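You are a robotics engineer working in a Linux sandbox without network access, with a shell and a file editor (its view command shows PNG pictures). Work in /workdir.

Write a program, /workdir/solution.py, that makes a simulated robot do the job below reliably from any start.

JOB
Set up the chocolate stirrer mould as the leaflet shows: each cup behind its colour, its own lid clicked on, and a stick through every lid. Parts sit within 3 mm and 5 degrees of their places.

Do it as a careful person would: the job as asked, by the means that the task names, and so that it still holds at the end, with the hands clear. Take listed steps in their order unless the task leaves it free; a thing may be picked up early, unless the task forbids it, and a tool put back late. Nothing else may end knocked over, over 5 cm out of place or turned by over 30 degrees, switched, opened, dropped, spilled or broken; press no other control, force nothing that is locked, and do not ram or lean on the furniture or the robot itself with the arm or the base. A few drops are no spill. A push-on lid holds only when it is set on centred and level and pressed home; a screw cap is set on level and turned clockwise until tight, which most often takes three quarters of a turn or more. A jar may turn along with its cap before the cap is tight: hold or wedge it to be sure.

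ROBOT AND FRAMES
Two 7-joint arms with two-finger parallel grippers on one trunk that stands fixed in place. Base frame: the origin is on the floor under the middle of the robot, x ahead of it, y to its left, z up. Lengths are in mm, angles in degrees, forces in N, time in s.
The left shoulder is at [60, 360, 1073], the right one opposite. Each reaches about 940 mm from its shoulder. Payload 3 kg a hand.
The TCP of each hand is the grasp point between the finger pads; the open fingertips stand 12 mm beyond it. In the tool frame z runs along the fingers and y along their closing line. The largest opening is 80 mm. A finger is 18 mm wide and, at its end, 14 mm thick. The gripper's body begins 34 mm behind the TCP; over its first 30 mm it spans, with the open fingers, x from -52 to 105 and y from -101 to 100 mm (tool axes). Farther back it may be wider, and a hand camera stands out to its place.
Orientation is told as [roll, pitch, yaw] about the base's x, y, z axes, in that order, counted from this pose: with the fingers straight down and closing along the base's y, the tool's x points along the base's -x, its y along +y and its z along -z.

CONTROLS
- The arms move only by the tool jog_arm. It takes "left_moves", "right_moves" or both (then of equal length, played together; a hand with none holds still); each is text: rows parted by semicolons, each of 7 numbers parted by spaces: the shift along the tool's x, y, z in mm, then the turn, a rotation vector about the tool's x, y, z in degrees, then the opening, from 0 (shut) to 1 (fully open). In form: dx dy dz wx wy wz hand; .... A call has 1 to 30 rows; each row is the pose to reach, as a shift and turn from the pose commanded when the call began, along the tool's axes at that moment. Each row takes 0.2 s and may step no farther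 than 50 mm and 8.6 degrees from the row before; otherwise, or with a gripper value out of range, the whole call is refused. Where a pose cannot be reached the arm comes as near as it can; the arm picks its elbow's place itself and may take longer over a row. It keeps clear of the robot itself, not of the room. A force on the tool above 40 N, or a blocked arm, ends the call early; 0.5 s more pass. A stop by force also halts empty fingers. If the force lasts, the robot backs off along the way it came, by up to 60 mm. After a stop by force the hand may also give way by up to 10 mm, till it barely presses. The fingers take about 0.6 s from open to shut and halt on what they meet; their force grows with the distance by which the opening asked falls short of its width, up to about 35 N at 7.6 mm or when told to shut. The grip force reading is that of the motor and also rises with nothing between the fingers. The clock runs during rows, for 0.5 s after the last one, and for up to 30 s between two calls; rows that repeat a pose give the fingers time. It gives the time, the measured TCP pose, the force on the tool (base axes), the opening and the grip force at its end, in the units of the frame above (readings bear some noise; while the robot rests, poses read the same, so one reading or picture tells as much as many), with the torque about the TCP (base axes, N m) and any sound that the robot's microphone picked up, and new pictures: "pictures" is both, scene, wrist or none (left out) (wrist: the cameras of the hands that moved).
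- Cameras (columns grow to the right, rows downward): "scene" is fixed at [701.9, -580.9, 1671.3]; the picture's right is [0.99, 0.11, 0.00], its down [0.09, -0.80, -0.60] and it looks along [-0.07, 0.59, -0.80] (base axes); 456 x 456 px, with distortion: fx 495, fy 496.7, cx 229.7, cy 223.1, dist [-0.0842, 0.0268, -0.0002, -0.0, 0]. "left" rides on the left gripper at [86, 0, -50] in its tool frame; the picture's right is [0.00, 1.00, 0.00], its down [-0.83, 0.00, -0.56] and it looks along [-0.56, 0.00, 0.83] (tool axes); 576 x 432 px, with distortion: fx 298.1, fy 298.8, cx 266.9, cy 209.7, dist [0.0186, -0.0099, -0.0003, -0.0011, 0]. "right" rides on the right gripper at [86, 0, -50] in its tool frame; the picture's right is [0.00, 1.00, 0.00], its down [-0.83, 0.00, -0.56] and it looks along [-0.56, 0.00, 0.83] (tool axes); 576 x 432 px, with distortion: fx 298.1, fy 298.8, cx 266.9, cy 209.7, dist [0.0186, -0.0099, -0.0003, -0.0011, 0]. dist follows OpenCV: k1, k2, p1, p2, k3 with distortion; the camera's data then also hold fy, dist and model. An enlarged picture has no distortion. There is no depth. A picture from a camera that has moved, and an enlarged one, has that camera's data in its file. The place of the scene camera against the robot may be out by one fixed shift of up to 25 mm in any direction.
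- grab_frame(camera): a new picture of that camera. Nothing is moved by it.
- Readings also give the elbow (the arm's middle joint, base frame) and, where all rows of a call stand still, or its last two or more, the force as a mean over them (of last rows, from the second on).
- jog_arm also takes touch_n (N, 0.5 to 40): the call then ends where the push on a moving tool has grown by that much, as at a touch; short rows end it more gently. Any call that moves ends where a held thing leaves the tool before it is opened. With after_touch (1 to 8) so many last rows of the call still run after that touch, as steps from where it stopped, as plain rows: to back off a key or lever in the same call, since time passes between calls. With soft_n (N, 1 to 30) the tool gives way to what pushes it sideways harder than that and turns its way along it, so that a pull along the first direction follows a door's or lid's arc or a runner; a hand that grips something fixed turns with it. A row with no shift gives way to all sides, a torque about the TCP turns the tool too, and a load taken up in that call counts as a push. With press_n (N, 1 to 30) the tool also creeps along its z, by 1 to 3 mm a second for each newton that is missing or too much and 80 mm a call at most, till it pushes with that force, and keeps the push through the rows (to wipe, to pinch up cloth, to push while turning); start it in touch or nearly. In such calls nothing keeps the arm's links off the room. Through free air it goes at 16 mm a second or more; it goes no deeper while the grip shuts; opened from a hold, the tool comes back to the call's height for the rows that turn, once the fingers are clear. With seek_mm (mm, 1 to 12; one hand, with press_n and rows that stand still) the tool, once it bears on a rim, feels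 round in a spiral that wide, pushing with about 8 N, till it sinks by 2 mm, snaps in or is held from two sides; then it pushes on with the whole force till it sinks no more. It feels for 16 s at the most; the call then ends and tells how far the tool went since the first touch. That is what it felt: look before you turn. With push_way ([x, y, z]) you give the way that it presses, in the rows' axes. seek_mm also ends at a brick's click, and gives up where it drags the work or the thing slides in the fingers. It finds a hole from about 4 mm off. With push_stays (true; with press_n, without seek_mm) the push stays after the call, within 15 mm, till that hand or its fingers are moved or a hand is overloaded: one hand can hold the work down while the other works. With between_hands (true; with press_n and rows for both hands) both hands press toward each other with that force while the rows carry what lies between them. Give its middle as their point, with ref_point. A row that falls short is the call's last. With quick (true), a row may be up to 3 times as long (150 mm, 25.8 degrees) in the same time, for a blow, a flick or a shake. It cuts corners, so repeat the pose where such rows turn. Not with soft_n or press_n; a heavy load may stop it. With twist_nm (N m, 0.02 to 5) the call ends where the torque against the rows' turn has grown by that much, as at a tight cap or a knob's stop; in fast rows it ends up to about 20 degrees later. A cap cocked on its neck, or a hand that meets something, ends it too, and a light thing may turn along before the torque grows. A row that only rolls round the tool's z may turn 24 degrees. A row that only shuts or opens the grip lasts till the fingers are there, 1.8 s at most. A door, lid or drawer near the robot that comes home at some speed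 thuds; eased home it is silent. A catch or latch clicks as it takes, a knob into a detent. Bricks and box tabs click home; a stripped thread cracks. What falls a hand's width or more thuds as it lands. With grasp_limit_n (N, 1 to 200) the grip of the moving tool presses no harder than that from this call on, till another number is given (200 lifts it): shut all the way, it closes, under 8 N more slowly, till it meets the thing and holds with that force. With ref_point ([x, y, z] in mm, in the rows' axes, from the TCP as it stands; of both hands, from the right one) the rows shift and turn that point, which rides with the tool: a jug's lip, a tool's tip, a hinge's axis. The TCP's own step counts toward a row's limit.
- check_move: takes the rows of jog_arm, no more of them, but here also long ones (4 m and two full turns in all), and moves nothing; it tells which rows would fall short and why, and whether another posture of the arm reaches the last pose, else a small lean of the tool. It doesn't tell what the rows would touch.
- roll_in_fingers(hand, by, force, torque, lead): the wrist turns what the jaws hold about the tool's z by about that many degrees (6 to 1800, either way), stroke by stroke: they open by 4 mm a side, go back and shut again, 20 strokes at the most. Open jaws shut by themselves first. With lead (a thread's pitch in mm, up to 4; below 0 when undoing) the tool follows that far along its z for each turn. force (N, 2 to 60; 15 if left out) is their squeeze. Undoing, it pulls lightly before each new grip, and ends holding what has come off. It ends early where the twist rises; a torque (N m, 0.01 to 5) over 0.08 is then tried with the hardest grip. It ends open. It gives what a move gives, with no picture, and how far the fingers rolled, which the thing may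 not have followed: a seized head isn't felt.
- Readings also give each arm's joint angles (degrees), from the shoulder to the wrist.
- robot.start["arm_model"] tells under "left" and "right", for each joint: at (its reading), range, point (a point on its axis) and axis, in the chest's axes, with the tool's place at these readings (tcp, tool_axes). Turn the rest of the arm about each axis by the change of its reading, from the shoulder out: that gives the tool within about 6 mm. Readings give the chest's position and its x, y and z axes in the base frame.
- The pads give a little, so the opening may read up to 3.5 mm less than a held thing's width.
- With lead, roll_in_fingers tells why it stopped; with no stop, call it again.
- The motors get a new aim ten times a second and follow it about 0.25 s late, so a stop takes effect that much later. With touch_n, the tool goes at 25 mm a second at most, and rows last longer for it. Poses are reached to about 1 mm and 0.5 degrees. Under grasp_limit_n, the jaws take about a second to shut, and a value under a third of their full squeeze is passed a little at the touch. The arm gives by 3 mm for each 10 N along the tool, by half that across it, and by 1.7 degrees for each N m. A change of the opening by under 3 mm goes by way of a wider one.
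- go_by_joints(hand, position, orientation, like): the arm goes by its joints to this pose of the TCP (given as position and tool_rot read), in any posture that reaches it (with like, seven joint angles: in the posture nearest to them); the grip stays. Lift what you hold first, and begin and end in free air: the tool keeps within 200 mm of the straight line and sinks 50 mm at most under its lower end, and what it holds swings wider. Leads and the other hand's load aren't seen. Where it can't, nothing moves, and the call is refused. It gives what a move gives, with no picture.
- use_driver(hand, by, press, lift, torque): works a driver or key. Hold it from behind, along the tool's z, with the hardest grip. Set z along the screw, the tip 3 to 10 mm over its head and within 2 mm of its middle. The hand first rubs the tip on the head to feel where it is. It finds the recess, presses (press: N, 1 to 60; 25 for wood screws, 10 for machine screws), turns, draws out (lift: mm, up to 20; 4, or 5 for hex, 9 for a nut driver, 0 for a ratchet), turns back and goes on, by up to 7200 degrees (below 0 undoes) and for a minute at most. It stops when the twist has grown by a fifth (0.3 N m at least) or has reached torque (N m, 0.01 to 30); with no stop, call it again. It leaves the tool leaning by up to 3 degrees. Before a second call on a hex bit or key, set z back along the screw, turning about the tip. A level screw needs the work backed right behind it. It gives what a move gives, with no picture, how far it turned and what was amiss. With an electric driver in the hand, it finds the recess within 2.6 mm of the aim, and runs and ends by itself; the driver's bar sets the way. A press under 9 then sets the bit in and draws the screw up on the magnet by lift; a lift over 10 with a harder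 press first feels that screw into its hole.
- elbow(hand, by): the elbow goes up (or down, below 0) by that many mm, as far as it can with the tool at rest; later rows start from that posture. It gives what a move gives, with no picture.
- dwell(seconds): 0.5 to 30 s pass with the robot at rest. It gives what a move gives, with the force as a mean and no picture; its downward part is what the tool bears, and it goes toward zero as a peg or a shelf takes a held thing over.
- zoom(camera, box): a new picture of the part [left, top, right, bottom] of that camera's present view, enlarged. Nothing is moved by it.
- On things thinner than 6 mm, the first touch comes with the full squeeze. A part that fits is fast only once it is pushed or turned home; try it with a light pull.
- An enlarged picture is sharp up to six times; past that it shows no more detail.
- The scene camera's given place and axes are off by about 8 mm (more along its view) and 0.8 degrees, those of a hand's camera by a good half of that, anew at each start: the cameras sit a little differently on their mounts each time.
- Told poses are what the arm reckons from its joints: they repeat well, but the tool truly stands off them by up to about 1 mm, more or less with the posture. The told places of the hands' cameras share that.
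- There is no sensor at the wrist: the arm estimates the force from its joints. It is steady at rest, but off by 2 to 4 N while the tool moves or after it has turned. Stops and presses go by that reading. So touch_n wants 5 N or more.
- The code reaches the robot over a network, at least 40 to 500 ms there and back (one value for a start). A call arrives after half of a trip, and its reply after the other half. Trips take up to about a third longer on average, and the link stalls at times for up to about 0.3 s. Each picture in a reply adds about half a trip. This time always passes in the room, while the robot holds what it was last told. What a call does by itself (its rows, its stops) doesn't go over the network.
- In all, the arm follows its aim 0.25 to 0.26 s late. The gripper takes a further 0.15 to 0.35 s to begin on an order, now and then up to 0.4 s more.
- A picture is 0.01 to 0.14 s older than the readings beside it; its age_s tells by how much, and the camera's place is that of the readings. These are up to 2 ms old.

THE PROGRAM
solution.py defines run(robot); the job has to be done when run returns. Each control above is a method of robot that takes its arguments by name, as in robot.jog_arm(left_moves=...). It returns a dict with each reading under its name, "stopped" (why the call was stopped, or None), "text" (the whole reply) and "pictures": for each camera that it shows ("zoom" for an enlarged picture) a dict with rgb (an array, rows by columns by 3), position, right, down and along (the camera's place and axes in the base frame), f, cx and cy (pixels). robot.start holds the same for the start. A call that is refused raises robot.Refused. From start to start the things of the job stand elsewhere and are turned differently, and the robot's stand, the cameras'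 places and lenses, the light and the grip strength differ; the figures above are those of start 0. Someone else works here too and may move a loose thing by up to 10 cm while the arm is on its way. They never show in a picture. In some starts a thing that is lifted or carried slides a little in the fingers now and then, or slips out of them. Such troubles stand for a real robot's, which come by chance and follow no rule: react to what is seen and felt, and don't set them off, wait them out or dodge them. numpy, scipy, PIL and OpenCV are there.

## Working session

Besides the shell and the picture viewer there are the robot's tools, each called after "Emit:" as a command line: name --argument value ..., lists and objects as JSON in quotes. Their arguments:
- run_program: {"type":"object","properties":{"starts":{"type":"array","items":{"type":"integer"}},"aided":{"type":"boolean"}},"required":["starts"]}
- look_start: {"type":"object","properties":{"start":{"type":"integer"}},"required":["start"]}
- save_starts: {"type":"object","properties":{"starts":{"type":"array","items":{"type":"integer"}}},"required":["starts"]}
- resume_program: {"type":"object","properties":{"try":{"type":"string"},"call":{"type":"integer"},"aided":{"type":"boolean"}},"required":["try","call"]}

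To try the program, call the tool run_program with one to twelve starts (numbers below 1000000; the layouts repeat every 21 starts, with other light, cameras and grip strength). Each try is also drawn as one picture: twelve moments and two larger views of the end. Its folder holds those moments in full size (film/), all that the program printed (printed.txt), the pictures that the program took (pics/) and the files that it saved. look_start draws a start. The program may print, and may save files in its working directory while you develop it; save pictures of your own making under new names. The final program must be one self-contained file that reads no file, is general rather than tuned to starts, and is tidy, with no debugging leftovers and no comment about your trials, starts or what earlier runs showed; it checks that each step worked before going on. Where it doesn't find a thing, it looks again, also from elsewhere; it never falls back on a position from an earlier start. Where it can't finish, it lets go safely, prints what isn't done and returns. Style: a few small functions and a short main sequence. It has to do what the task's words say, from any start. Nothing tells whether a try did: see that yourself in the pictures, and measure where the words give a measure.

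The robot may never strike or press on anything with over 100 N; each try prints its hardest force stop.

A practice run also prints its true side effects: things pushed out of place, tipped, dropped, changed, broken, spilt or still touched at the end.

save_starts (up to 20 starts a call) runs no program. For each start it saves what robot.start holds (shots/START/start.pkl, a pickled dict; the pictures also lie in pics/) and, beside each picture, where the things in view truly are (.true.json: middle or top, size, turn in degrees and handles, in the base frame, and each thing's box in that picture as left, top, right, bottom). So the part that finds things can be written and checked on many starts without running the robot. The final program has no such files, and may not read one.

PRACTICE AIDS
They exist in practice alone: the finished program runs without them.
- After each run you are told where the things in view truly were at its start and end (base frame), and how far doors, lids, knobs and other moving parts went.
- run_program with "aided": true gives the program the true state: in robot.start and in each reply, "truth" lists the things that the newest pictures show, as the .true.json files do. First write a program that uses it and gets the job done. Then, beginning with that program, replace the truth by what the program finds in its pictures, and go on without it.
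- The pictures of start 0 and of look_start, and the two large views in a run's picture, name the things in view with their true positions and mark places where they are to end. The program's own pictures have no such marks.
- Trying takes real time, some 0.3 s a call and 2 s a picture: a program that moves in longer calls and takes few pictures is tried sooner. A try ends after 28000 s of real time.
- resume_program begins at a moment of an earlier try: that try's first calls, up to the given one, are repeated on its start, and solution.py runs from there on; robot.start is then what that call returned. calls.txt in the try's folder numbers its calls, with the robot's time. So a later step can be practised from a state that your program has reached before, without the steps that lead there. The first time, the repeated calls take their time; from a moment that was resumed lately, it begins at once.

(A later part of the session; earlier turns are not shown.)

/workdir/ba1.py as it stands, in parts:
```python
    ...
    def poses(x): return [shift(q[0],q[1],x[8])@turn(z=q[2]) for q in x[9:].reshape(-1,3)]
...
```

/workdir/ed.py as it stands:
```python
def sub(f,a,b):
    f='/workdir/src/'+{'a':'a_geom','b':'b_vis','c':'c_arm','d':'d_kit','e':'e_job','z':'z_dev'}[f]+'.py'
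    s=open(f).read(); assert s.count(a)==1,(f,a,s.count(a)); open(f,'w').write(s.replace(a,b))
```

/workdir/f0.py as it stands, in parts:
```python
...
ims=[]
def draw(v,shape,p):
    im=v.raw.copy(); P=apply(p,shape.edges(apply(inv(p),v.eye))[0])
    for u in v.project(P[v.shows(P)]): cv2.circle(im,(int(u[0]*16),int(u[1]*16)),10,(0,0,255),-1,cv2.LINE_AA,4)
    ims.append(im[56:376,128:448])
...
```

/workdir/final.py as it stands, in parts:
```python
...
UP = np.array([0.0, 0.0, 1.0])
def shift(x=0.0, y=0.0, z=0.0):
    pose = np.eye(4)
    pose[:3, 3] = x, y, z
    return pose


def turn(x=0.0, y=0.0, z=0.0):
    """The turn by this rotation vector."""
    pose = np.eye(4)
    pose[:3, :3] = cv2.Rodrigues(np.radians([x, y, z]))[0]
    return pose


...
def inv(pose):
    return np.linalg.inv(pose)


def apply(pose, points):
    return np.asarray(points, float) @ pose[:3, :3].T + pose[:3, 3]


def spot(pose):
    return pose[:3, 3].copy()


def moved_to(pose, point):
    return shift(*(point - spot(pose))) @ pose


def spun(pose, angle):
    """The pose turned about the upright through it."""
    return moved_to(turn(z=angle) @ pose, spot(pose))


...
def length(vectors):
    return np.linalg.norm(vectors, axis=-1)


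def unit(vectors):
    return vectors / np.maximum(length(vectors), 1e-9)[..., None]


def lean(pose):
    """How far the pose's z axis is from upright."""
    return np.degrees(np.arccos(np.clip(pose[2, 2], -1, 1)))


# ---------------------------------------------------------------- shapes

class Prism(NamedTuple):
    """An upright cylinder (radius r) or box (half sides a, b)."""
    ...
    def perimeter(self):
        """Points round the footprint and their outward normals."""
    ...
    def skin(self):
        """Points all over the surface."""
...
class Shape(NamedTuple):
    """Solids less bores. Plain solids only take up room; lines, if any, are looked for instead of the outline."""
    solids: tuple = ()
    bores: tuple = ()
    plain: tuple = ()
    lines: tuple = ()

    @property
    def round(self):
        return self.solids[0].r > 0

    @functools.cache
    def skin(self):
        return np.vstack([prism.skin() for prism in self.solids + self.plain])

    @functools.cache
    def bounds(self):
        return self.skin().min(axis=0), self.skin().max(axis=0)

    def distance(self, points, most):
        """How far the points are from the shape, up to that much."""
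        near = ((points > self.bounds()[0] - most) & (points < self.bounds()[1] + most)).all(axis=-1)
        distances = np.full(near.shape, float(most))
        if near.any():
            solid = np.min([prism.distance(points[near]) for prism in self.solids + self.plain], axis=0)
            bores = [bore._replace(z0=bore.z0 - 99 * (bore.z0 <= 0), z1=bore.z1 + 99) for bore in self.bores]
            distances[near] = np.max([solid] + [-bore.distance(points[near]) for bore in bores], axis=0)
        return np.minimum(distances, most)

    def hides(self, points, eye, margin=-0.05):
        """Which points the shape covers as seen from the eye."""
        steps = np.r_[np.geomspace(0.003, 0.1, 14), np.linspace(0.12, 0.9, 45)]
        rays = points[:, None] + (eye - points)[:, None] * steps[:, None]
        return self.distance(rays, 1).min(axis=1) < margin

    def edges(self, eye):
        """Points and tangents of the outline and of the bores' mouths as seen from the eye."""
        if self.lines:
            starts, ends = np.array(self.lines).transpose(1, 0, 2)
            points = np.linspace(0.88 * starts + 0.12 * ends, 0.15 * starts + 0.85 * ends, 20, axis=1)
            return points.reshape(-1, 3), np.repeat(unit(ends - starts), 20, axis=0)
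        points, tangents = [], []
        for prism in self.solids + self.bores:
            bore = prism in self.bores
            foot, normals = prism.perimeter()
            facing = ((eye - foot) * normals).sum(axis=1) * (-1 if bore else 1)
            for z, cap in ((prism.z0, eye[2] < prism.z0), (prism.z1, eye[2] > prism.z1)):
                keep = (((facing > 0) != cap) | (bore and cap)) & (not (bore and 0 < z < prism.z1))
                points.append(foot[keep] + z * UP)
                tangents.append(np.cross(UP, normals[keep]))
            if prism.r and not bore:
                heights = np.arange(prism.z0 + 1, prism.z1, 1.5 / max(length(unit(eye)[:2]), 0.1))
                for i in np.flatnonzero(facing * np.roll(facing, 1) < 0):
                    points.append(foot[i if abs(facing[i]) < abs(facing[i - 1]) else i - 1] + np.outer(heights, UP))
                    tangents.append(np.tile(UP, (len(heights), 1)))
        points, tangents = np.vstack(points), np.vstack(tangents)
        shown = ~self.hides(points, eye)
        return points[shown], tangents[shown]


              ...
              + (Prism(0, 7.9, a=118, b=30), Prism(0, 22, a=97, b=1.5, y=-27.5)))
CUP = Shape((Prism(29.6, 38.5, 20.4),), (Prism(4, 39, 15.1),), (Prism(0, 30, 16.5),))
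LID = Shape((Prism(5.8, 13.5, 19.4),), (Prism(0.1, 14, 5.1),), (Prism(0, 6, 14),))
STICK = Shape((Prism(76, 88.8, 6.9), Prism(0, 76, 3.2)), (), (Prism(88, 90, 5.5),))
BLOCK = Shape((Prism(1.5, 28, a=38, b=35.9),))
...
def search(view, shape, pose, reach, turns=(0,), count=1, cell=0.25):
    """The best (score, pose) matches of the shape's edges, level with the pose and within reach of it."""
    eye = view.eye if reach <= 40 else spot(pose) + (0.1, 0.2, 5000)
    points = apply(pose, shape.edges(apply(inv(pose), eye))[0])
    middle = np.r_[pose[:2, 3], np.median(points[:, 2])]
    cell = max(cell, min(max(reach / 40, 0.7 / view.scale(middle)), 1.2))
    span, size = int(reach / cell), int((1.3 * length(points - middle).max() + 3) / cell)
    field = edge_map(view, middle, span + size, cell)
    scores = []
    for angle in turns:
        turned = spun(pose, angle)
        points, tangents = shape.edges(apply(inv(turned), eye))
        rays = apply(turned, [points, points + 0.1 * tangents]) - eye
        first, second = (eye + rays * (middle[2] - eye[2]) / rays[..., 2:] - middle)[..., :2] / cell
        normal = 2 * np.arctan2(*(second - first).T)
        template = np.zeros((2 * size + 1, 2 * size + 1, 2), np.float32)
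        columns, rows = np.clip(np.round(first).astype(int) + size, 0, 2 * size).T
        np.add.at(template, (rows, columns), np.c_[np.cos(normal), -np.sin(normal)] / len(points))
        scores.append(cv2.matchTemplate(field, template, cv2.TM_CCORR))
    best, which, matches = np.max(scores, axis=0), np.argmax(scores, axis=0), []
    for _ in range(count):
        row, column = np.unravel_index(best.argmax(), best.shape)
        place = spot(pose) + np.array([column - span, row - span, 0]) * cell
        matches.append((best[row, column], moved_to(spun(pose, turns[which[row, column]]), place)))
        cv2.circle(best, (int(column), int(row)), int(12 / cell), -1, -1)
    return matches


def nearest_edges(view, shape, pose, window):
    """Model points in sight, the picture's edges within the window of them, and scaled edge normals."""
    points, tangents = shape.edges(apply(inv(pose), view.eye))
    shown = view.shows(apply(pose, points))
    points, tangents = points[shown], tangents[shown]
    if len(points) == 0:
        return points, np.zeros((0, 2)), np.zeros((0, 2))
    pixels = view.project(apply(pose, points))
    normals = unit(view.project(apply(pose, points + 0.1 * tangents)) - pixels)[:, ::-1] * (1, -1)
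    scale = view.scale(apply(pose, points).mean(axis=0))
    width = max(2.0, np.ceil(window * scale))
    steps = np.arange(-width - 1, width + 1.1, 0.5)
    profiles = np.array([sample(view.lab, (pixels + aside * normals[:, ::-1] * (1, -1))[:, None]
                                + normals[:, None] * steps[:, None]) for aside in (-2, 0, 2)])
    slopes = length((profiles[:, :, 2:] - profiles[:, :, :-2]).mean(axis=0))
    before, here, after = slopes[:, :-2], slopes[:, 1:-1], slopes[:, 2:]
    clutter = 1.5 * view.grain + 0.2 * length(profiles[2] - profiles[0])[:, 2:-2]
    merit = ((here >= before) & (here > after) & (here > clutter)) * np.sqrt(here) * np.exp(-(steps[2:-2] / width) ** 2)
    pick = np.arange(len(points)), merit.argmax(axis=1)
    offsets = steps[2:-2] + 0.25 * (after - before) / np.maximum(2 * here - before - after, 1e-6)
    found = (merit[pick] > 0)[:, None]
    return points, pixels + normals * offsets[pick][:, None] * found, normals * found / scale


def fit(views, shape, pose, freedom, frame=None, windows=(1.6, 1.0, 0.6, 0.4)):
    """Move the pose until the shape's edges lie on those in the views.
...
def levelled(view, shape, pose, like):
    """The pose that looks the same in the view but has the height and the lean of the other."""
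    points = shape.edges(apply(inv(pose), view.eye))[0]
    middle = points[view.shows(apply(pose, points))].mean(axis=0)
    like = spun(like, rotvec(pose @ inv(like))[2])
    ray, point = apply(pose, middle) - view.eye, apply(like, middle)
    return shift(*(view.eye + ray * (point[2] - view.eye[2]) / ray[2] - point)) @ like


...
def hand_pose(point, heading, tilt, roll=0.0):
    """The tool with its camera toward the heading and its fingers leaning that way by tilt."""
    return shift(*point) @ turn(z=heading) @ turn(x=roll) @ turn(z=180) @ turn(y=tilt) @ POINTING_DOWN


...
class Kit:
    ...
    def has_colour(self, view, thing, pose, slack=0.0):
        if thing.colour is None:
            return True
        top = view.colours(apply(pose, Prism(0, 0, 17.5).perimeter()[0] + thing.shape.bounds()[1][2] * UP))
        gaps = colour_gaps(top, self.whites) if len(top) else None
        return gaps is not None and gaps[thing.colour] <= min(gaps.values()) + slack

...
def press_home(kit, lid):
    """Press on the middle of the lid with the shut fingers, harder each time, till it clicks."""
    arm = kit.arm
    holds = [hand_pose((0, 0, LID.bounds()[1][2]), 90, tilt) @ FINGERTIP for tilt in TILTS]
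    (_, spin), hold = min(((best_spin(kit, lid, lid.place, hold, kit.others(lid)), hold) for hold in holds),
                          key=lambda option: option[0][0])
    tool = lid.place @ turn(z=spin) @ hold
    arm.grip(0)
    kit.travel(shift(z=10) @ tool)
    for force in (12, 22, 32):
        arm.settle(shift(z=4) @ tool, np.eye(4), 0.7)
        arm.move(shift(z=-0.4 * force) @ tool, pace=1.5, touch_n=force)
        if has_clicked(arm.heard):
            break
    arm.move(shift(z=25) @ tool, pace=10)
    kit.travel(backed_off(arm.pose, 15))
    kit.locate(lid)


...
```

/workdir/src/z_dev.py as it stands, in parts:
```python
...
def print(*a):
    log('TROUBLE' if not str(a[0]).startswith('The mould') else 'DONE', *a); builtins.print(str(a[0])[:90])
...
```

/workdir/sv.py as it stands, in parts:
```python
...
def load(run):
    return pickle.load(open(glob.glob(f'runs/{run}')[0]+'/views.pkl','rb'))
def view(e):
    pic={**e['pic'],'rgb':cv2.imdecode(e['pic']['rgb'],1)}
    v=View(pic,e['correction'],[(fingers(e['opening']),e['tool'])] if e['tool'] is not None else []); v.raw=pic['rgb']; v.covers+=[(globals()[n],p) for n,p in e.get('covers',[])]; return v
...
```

View /workdir/pics/m1.png

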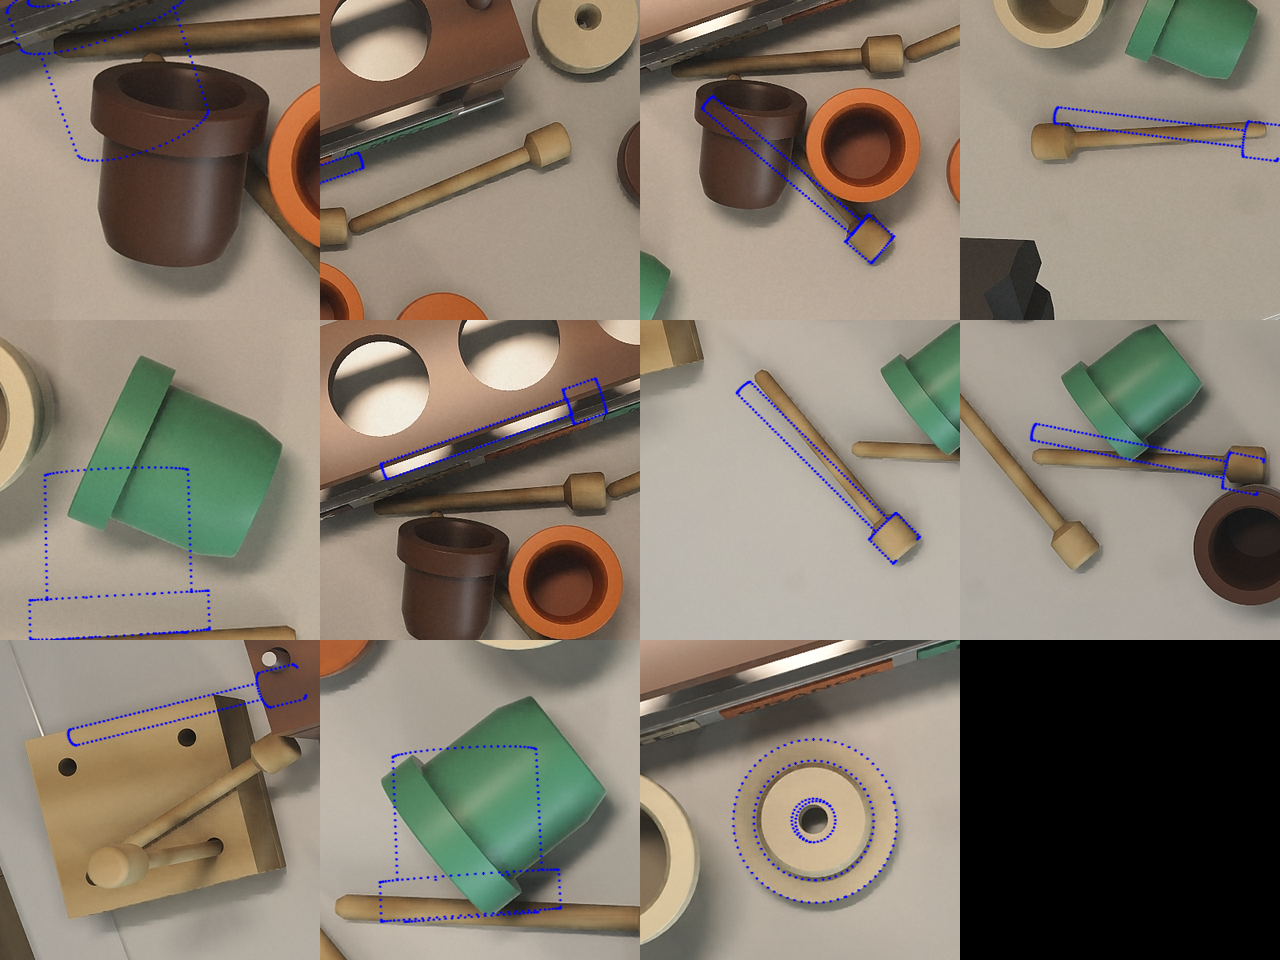

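```bash
cd /workdir && python3 - <<'E'
from ed import sub
sub('a','''def spun(pose, angle):
    """The pose turned about the upright through it."""
    return moved_to(turn(z=angle) @ pose, spot(pose))
''','''def turned(pose, rotation, point):
    """The pose turned by the rotation vector about this point."""
    return shift(*point) @ turn(*rotation) @ shift(*-point) @ pose


def spun(pose, angle, about=(0, 0, 0)):
    """The pose turned about the upright through this point of it."""
    return turned(pose, angle * UP, apply(pose, about))
''')
sub('a','''    """Solids less bores. Plain solids only take up room; lines, if any, are looked for instead of the outline."""
    solids: tuple = ()
    bores: tuple = ()
    plain: tuple = ()
    lines: tuple = ()

    @property
    def round(self):
        return self.solids[0].r > 0
''','''    solids: tuple = ()
    bores: tuple = ()
    plain: tuple = ()       # solids that only take up room
    underside: tuple = ()   # outlines that only show when it has fallen over
    lines: tuple = ()       # if any, they are looked for instead of the outline

    @property
    def round(self):
        return self.solids[0].r > 0

    @property
    def top(self):
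        return self.bounds()[1][2] * UP
''')
sub('a','''    def edges(self, eye):
        """Points and tangents of the outline and of the bores' mouths as seen from the eye."""
''','''    def edges(self, pose, eye):
        """Points and tangents, in the shape's frame, of the outline and of the bores' mouths as seen from the eye."""
''')
sub('a','''        points, tangents = [], []
        for prism in self.solids + self.bores:
''','''        points, tangents, eye = [], [], apply(inv(pose), eye)
        for prism in self.solids + self.bores + (self.underside if has_fallen(pose) else ()):
''')
sub('a','''# ---------------------------------------------------------------- shapes
''','''def has_fallen(pose):
    return lean(pose) > 45


# ---------------------------------------------------------------- shapes
''')
sub('a','''    def distance(self, points, most):
''','''    def foot(self, pose):
        """The lowest point of the shape at this pose."""
        points = apply(pose, self.skin())
        return points[points[:, 2] < points[:, 2].min() + 0.3].mean(axis=0)

    def resting(self, pose):
        """The pose moved so that the shape touches the level of the origin, with its middle over that."""
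        return shift(*-apply(pose, self.top / 2)[:2], -self.foot(pose)[2]) @ pose

    def distance(self, points, most):
''')
sub('a','''CUP = Shape((Prism(29.6, 38.5, 20.4),), (Prism(4, 39, 15.1),), (Prism(0, 30, 16.5),))
LID = Shape((Prism(5.8, 13.5, 19.4),), (Prism(0.1, 14, 5.1),), (Prism(0, 6, 14),))
''','''CUP = Shape((Prism(29.6, 38.5, 20.4),), (Prism(4, 39, 15.1),), (Prism(9, 30, 16.8), Prism(0, 9, 13.6)),
            (Prism(10, 29.6, 16.9), Prism(0, 0.1, 13.7)))
LID = Shape((Prism(5.8, 13.5, 19.4),), (Prism(0.1, 14, 5.1),), (Prism(0, 6, 14),),
            (Prism(0, 0.01, 12.7), Prism(0, 0.01, 3.9)))
''')
sub('b','''    points = apply(pose, shape.edges(apply(inv(pose), eye))[0])
    middle = np.r_[pose[:2, 3], np.median(points[:, 2])]
''','''    points = apply(pose, shape.edges(pose, eye)[0])
    middle = np.r_[apply(pose, shape.top / 2)[:2], np.median(points[:, 2])]
''')
sub('b','''    scores = []
    for angle in turns:
        turned = spun(pose, angle)
        points, tangents = shape.edges(apply(inv(turned), eye))
        rays = apply(turned, [points, points + 0.1 * tangents]) - eye
''','''    poses, scores = [spun(pose, angle, shape.top / 2) for angle in turns], []
    for pose in poses:
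        points, tangents = shape.edges(pose, eye)
        rays = apply(pose, [points, points + 0.1 * tangents]) - eye
''')
sub('b','''        place = spot(pose) + np.array([column - span, row - span, 0]) * cell
        matches.append((best[row, column], moved_to(spun(pose, turns[which[row, column]]), place)))
''','''        offset = shift((column - span) * cell, (row - span) * cell)
        matches.append((best[row, column], offset @ poses[which[row, column]]))
''')
sub('b','''    points, tangents = shape.edges(apply(inv(pose), view.eye))
''','''    points, tangents = shape.edges(pose, view.eye)
''')
sub('b','''    points = shape.edges(apply(inv(pose), view.eye))[0]
''','''    points = shape.edges(pose, view.eye)[0]
''')
sub('d','thing.shape.bounds()[1][2] * UP','thing.shape.top')
sub('e','hand_pose((0, 0, LID.bounds()[1][2]), 90, tilt)','hand_pose(LID.top, 90, tilt)')
E
sed -i 's/edges(apply(inv(p),v.eye))/edges(p,v.eye)/' sv.py f0.py
cat > f1.py <<'E'
from f0 import *
for run in ('021*','022*'):
    V=load(run); A,T,I=pickle.load(open(glob.glob('runs/'+run)[0]+'/index.pkl','rb'))
    for vp in (0,2):
      v=view(V[I[vp][0]])
      for nm,shape,l,turns,cell in (('cup',CUP,81,range(0,360,8),1.6),('stick',STICK,87,range(0,360,3),1.2),('lid',LID,180,(0,),1.2),('lid',LID,0,(0,),1.2),('cup',CUP,180,(0,),1.2)):
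        t0=time.time(); M=search(v,shape,shift(*v.eye[:2],850)@shape.resting(turn(x=l)),380,turns,6,cell); out=[]; t1=time.time()-t0
        for sc,p in M:
            c=apply(p,shape.top/2); k=[i for i,t in enumerate(T) if nm in t['name'] and length(c[:2]-t['centre'][:2])<14]
            s='%.2f'%sc
            if k:
                z=view(V[I[vp][k[0]+1]]); _,q=search(z,shape,p,7,range(-8,9,2))[0]; q,su=fit([z],shape,q,(3,3,.5,1,1,3)); s+='[%d su %.2f]'%(T[k[0]]['tilt'],su)
                if vp==0 and T[k[0]]['tilt']>20 and l: draw(z,shape,q)
            out.append(s)
        print(run,vp,nm,l,*out,'%.0fs'%t1)
ims+= [ims[0]*0]*(-len(ims)%4)
Image.fromarray(np.vstack([np.hstack(ims[i:i+4]) for i in range(0,len(ims),4)])).save('pics/m1.png')
E
python3 f1.py
```

```text
021* 0 cup 81 0.45[81 su 0.26] 0.42 0.41 0.40 0.39 0.39 1s
021* 0 stick 87 0.59[87 su 0.73] 0.57[87 su 0.63] 0.57[87 su 0.59] 0.51 0.50[87 su 0.63] 0.48 5s
021* 0 lid 180 0.68[0 su 0.62] 0.67 0.66 0.65[0 su 0.51] 0.63[0 su 0.48] 0.62 0s
021* 0 lid 0 0.95[0 su 0.83] 0.92[0 su 0.96] 0.89[0 su 0.96] 0.82[0 su 0.97] 0.67 0.61 0s
021* 0 cup 180 0.92 0.84 0.65 0.59[81 su 0.28] 0.59 0.57 0s
021* 2 cup 81 0.44 0.44 0.43 0.43 0.43 0.43 1s
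021* 2 stick 87 0.61[87 su 0.65] 0.54[87 su 0.74] 0.52 0.52 0.49 0.46 5s
021* 2 lid 180 0.69 0.68 0.68[0 su 0.50] 0.65[0 su 0.45] 0.63[0 su 0.40] 0.62 0s
021* 2 lid 0 0.95[0 su 0.97] 0.92[0 su 1.00] 0.88[0 su 0.98] 0.87[0 su 0.94] 0.67 0.61 0s
021* 2 cup 180 0.91 0.82 0.68 0.63 0.61 0.59 0s
022* 0 cup 81 0.45[81 su 0.43] 0.43 0.40 0.40 0.40 0.39 1s
022* 0 stick 87 0.66[87 su 0.60] 0.52[87 su 0.46] 0.51[87 su 0.68] 0.46 0.46 0.43 5s
022* 0 lid 180 0.77[180 su 0.57] 0.71[0 su 0.54] 0.66 0.65 0.64[0 su 0.58] 0.61 0s
022* 0 lid 0 0.92[0 su 0.97] 0.91[0 su 0.85] 0.85[0 su 0.91] 0.79[180 su 0.52] 0.67 0.61 0s
022* 0 cup 180 0.92 0.85 0.77 0.74 0.61 0.57 0s
022* 2 cup 81 0.47[81 su 0.30] 0.46 0.44 0.44 0.43 0.43 1s
022* 2 stick 87 0.68[87 su 0.59] 0.53[87 su 0.37] 0.48 0.45 0.44 0.43 6s
022* 2 lid 180 0.71[180 su 0.71] 0.71 0.69 0.67[0 su 0.42] 0.66[0 su 0.57] 0.64 0s
022* 2 lid 0 0.92[0 su 0.99] 0.88[0 su 0.85] 0.87[0 su 0.98] 0.69 0.69[180 su 0.47] 0.60 0s
022* 2 cup 180 0.91 0.84 0.70 0.68 0.67 0.64 0s
```

View /workdir/pics/m1.png

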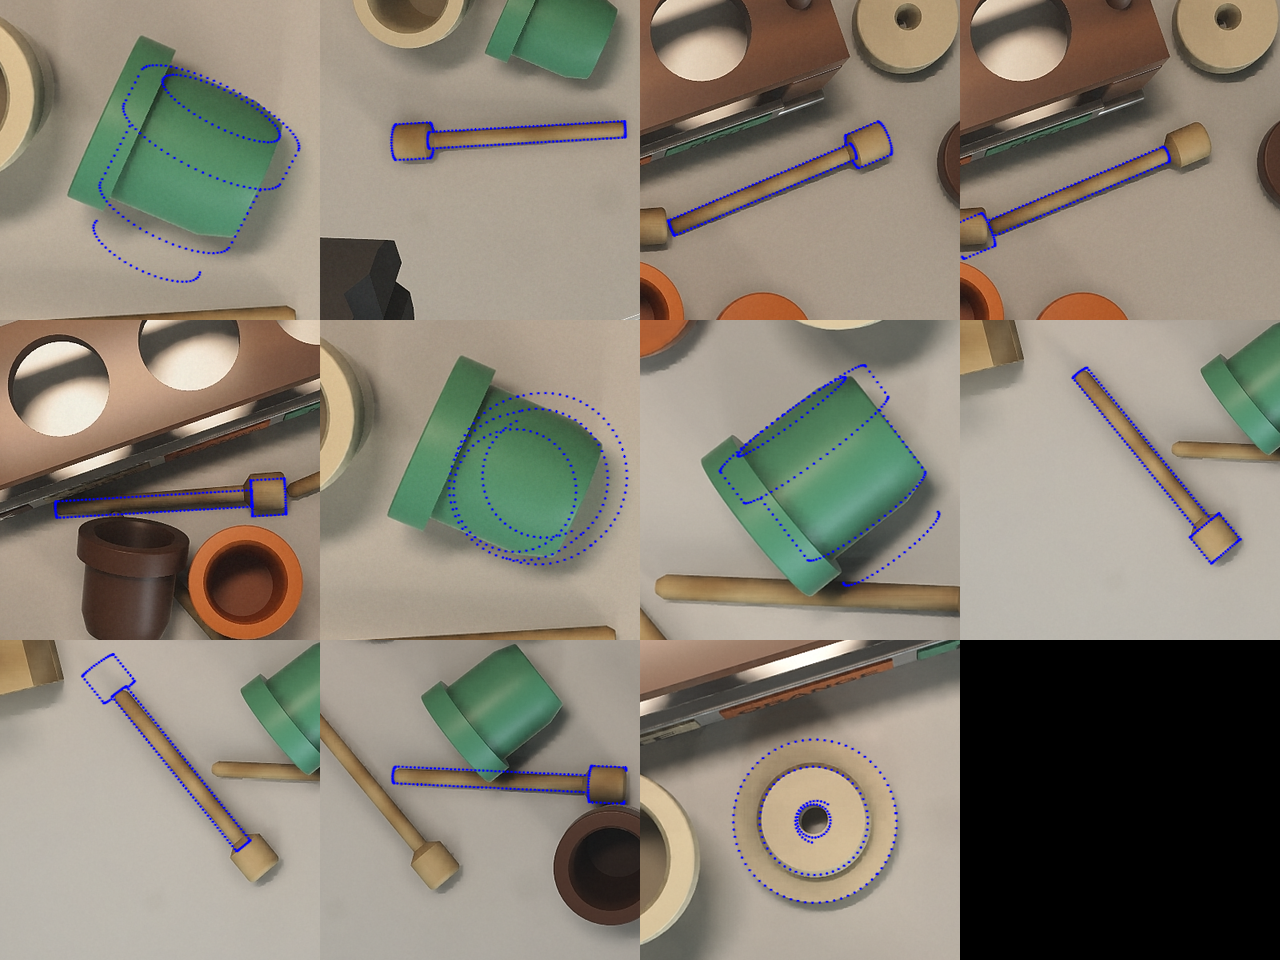

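```bash
cd /workdir && python3 - <<'E'
from ed import sub
sub('a','''    underside: tuple = ()   # outlines that only show when it has fallen over
''','''    profile: tuple = ()     # (radius, height) round a turned part, for its outline when it has fallen over
''')
sub('a','''        points, tangents, eye = [], [], apply(inv(pose), eye)
        for prism in self.solids + self.bores + (self.underside if has_fallen(pose) else ()):
''','''        eye = apply(inv(pose), eye)
        points, tangents = map(np.vstack, self.turned_edges(eye) if has_fallen(pose) else self.prism_edges(eye))
        shown = ~self.hides(points, eye)
        return points[shown], tangents[shown]

    def prism_edges(self, eye):
        points, tangents = [], []
        for prism in self.solids + self.bores:
''')
sub('a','''        points, tangents = np.vstack(points), np.vstack(tangents)
        shown = ~self.hides(points, eye)
        return points[shown], tangents[shown]
''','''        return points, tangents

    def turned_edges(self, eye):
        outward = Prism(0, 0, 12).perimeter()[1]
        rings = np.array([radius * outward + z * UP for radius, z in self.profile])
        along, across = np.diff(rings, axis=0), np.cross(UP, outward)
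        facing = (np.cross(across, along) * (eye - rings[1:])).sum(axis=2) > 0
        sharp = (np.cross(unit(along[1:]), unit(along[:-1])) * across).sum(axis=2) > 0.8
        ring, i = np.nonzero((facing[1:] != facing[:-1]) | (sharp & facing[1:]))
        points, tangents = [rings[ring + 1, i]], [across[i]]
        for ring, i in zip(*np.nonzero(facing != np.roll(facing, 1, axis=1))):
            steps = np.arange(0.7, length(along[ring, i]), 1.5)
            points.append(rings[ring, i] + np.outer(steps, unit(along[ring, i])))
            tangents.append(np.tile(unit(along[ring, i]), (len(steps), 1)))
        return points, tangents
''')
sub('a','''(Prism(9, 30, 16.8), Prism(0, 9, 13.6)),
            (Prism(10, 29.6, 16.9), Prism(0, 0.1, 13.7)))''','''(Prism(10, 30, 17), Prism(0, 10, 14)),
            ((0, 0), (14.3, 0), (17.2, 10), (17.2, 29.6), (20.4, 29.6), (20.4, 38.5), (15.1, 38.5), (15.1, 38)))''')
sub('a','''(Prism(0, 6, 14),),
            (Prism(0, 0.01, 12.7), Prism(0, 0.01, 3.9)))''','''(Prism(0, 6, 12.7),),
            ((3.9, 0.5), (3.9, 0), (12.7, 0), (14.8, 5.8), (19.4, 5.8), (19.4, 13.5), (5.1, 13.5)))''')
sub('a','''(), (Prism(88, 90, 5.5),))''','''(), (Prism(88, 90, 5.5),),
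              ((0, -0.5), (3.2, -0.5), (3.2, 72), (6.9, 76), (6.9, 88.8), (5.5, 90), (0, 90)))''')
E
cat > f2.py <<'E'
from f0 import *
C={}
for run in ('021*','022*'):
    V=load(run); _,T,I=pickle.load(open(glob.glob('runs/'+run)[0]+'/index.pkl','rb'))
    for k,t in enumerate(T):
        if t['tilt']<20: continue
        shape=CUP if 'cup' in t['name'] else LID if 'lid' in t['name'] else STICK
        vs=[view(V[i[k+1]]) for i in I]; v=vs[0]; g=moved_to(turn(x=t['tilt']),np.array(t['centre']))@shift(*-shape.top/2)
        t0=time.time(); sc,p=search(v,shape,g,6,range(0,360,4),cell=.5)[0]
        p,su=fit([v],shape,p,(3,3,.5,1,1,3)); r=[fit([w],shape,search(w,shape,p,5)[0][1],(3,3,.5,1,1,3)) for w in vs]
        print(t['name'],t['tilt'],'%.2f %.2f %.1fs'%(sc,su,time.time()-t0),*['%.2f'%x[1] for x in r]); 
        if su>.5: draw(v,shape,p); C.setdefault(t['name'].split()[-1],[]).extend((run,i[k+1],x[0]) for i,x in zip(I,r) if x[1]>.5)
pickle.dump(C,open('fallen.pkl','wb'))
ims=ims[:8]; ims+= [ims[0]*0]*(-len(ims)%4)
Image.fromarray(np.vstack([np.hstack(ims[i:i+4]) for i in range(0,len(ims),4)])).save('pics/m1.png')
E
python3 f2.py
cat > f3.py <<'E'
from f0 import *
C=pickle.load(open('fallen.pkl','rb')); VV={r:load(r) for r in ('021*','022*')}
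M={'cup':(CUP,[14.3,0,17.2,10,29.6,20.4,38.5],lambda a:((0,a[1]),(a[0],a[1]),(a[2],a[3]),(a[2],a[4]),(a[5],a[4]),(a[5],a[6]),(15.1,a[6]),(15.1,38)),[0,1,2,3,4]),
   'lid':(LID,[3.9,12.7,14.8,0],lambda a:((a[0],.5),(a[0],a[3]),(a[1],a[3]),(a[2],5.8),(19.4,5.8),(19.4,13.5),(5.1,13.5)),[0,1,2]),
   'stick':(STICK._replace(solids=(Prism(78, 88.8, 6.7), Prism(4, 76, 3))),[2,0,3.2,2.5,72,76.5,6.9,90],lambda a:((0,a[1]),(a[0],a[1]),(a[2],a[3]),(a[2],a[4]),(a[6],a[5]),(a[6],88.8),(5.5,a[7]),(0,a[7])),[0,1,2,3,4,5,6])}
for nm,(S,a,f,free) in M.items():
    D=[(view(VV[r][i]),p) for r,i,p in C[nm]][:12]
    def ev(a):
        s=S._replace(profile=f(a)); return np.mean([fit([v],s,p,(3,3,.5,1,1,3),windows=(1,.6,.4))[1] for v,p in D])
    b=ev(a); b0=b
    for st in (.6,.3,.15):
        for i in free:
            for sg in (1,-1):
                while True:
                    c=list(a); c[i]+=sg*st; e=ev(c)
                    if e>b+.002: a,b=c,e
                    else: break
    print(nm,len(D),'%.2f -> %.2f'%(b0,b),np.round(a,2).tolist())
E
python3 f3.py
```

```text
brown mould cup 68 0.68 0.87 0.6s 0.91 0.86 0.70 0.76
wooden stirrer stick 87 0.73 0.64 0.7s 0.64 0.62 0.61 0.67
wooden stirrer stick 87 0.37 0.45 0.7s 0.46 0.50 0.42 0.51
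wooden stirrer stick 87 0.74 0.64 0.8s 0.65 0.64 0.68 0.57
green mould cup 81 0.79 0.90 0.6s 0.90 0.92 0.89 0.91
wooden stirrer stick 87 0.61 0.52 0.8s 0.51 0.45 0.52 0.50
wooden stirrer stick 87 0.78 0.48 0.8s 0.58 0.56 0.53 0.58
wooden stirrer stick 87 0.67 0.48 0.8s 0.66 0.64 0.73 0.55
wooden stirrer stick 90 0.44 0.53 0.7s 0.55 0.55 1.00 0.47
green mould cup 81 0.73 0.89 0.6s 0.88 0.95 0.88 0.93
cream mould lid 180 0.85 0.67 0.4s 0.67 0.67 0.70 0.64
cup 12 0.87 -> 0.91 [14.3, -0.15, 16.9, 8.5, 29.6, 20.4, 38.5]
lid 4 0.69 -> 0.91 [3.3, 13.3, 14.2, 0.0]
stick 12 0.67 -> 0.89 [0.5, 0.0, 2.6, 1.6, 73.65, 77.1, 7.05, 90.0]
```

View /workdir/pics/m1.png

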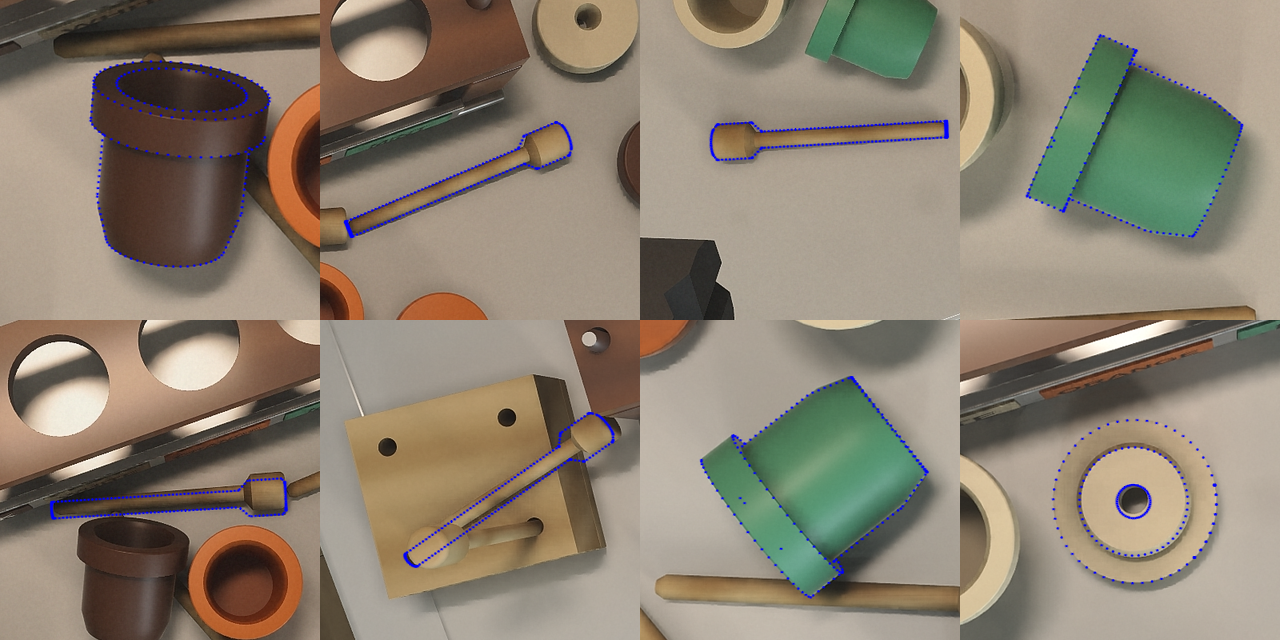

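```bash
cd /workdir && cat > g2.py <<'E'
from f0 import *
import sv
D=[]
for d in ['018_start21','018_start24','018_start26','018_start30','019_start23']:
    for v in load(d):
        for n,g,p,su in v['fits'][:1]:
            if n=='STICK' and su>0.5: D.append((view(v),p,'far' if v['tool'][2,3]>1060 else 'held' if v['opening']<16 else 'near'))
def ev(S):
    r={}
    for v,p,k in D: r.setdefault(k,[]).append(fit([v],S,p,(3,3,.5,1,1,0))[1])
    return ' '.join('%s %.2f/%.2f'%(k,np.mean(x),min(x)) for k,x in r.items())
for r in (3.2,3,2.8,2.6):
  for z in (76,77.1): print(r,z,ev(STICK._replace(solids=(Prism(z, 88.8, 6.9), Prism(1, z, r)))))
sv.has_fallen=lambda p:True
for r in (3,2.7): print('turned',r,ev(STICK._replace(solids=(Prism(77.2, 88.8, 6.8), Prism(2, 77, r-.1)),profile=((0,0),(1,0),(r,1.6),(r,73.6),(7,77.1),(7,88.8),(5.5,90),(0,90)))))
E
python3 g2.py
```

```text
3.2 76 far 0.83/0.63 near 0.96/0.79 held 0.98/0.84
3.2 77.1 far 0.88/0.63 near 0.96/0.79 held 0.80/0.66
3 76 far 0.85/0.72 near 0.95/0.76 held 0.98/0.85
3 77.1 far 0.91/0.69 near 0.97/0.86 held 0.83/0.69
2.8 76 far 0.82/0.66 near 0.94/0.73 held 0.94/0.78
2.8 77.1 far 0.90/0.68 near 0.97/0.86 held 0.80/0.59
2.6 76 far 0.75/0.60 near 0.93/0.69 held 0.73/0.53
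2.6 77.1 far 0.82/0.65 near 0.95/0.72 held 0.61/0.42
turned 3 far 0.91/0.72 near 0.95/0.82 held 0.97/0.89
turned 2.7 far 0.77/0.57 near 0.90/0.64 held 0.77/0.60
```

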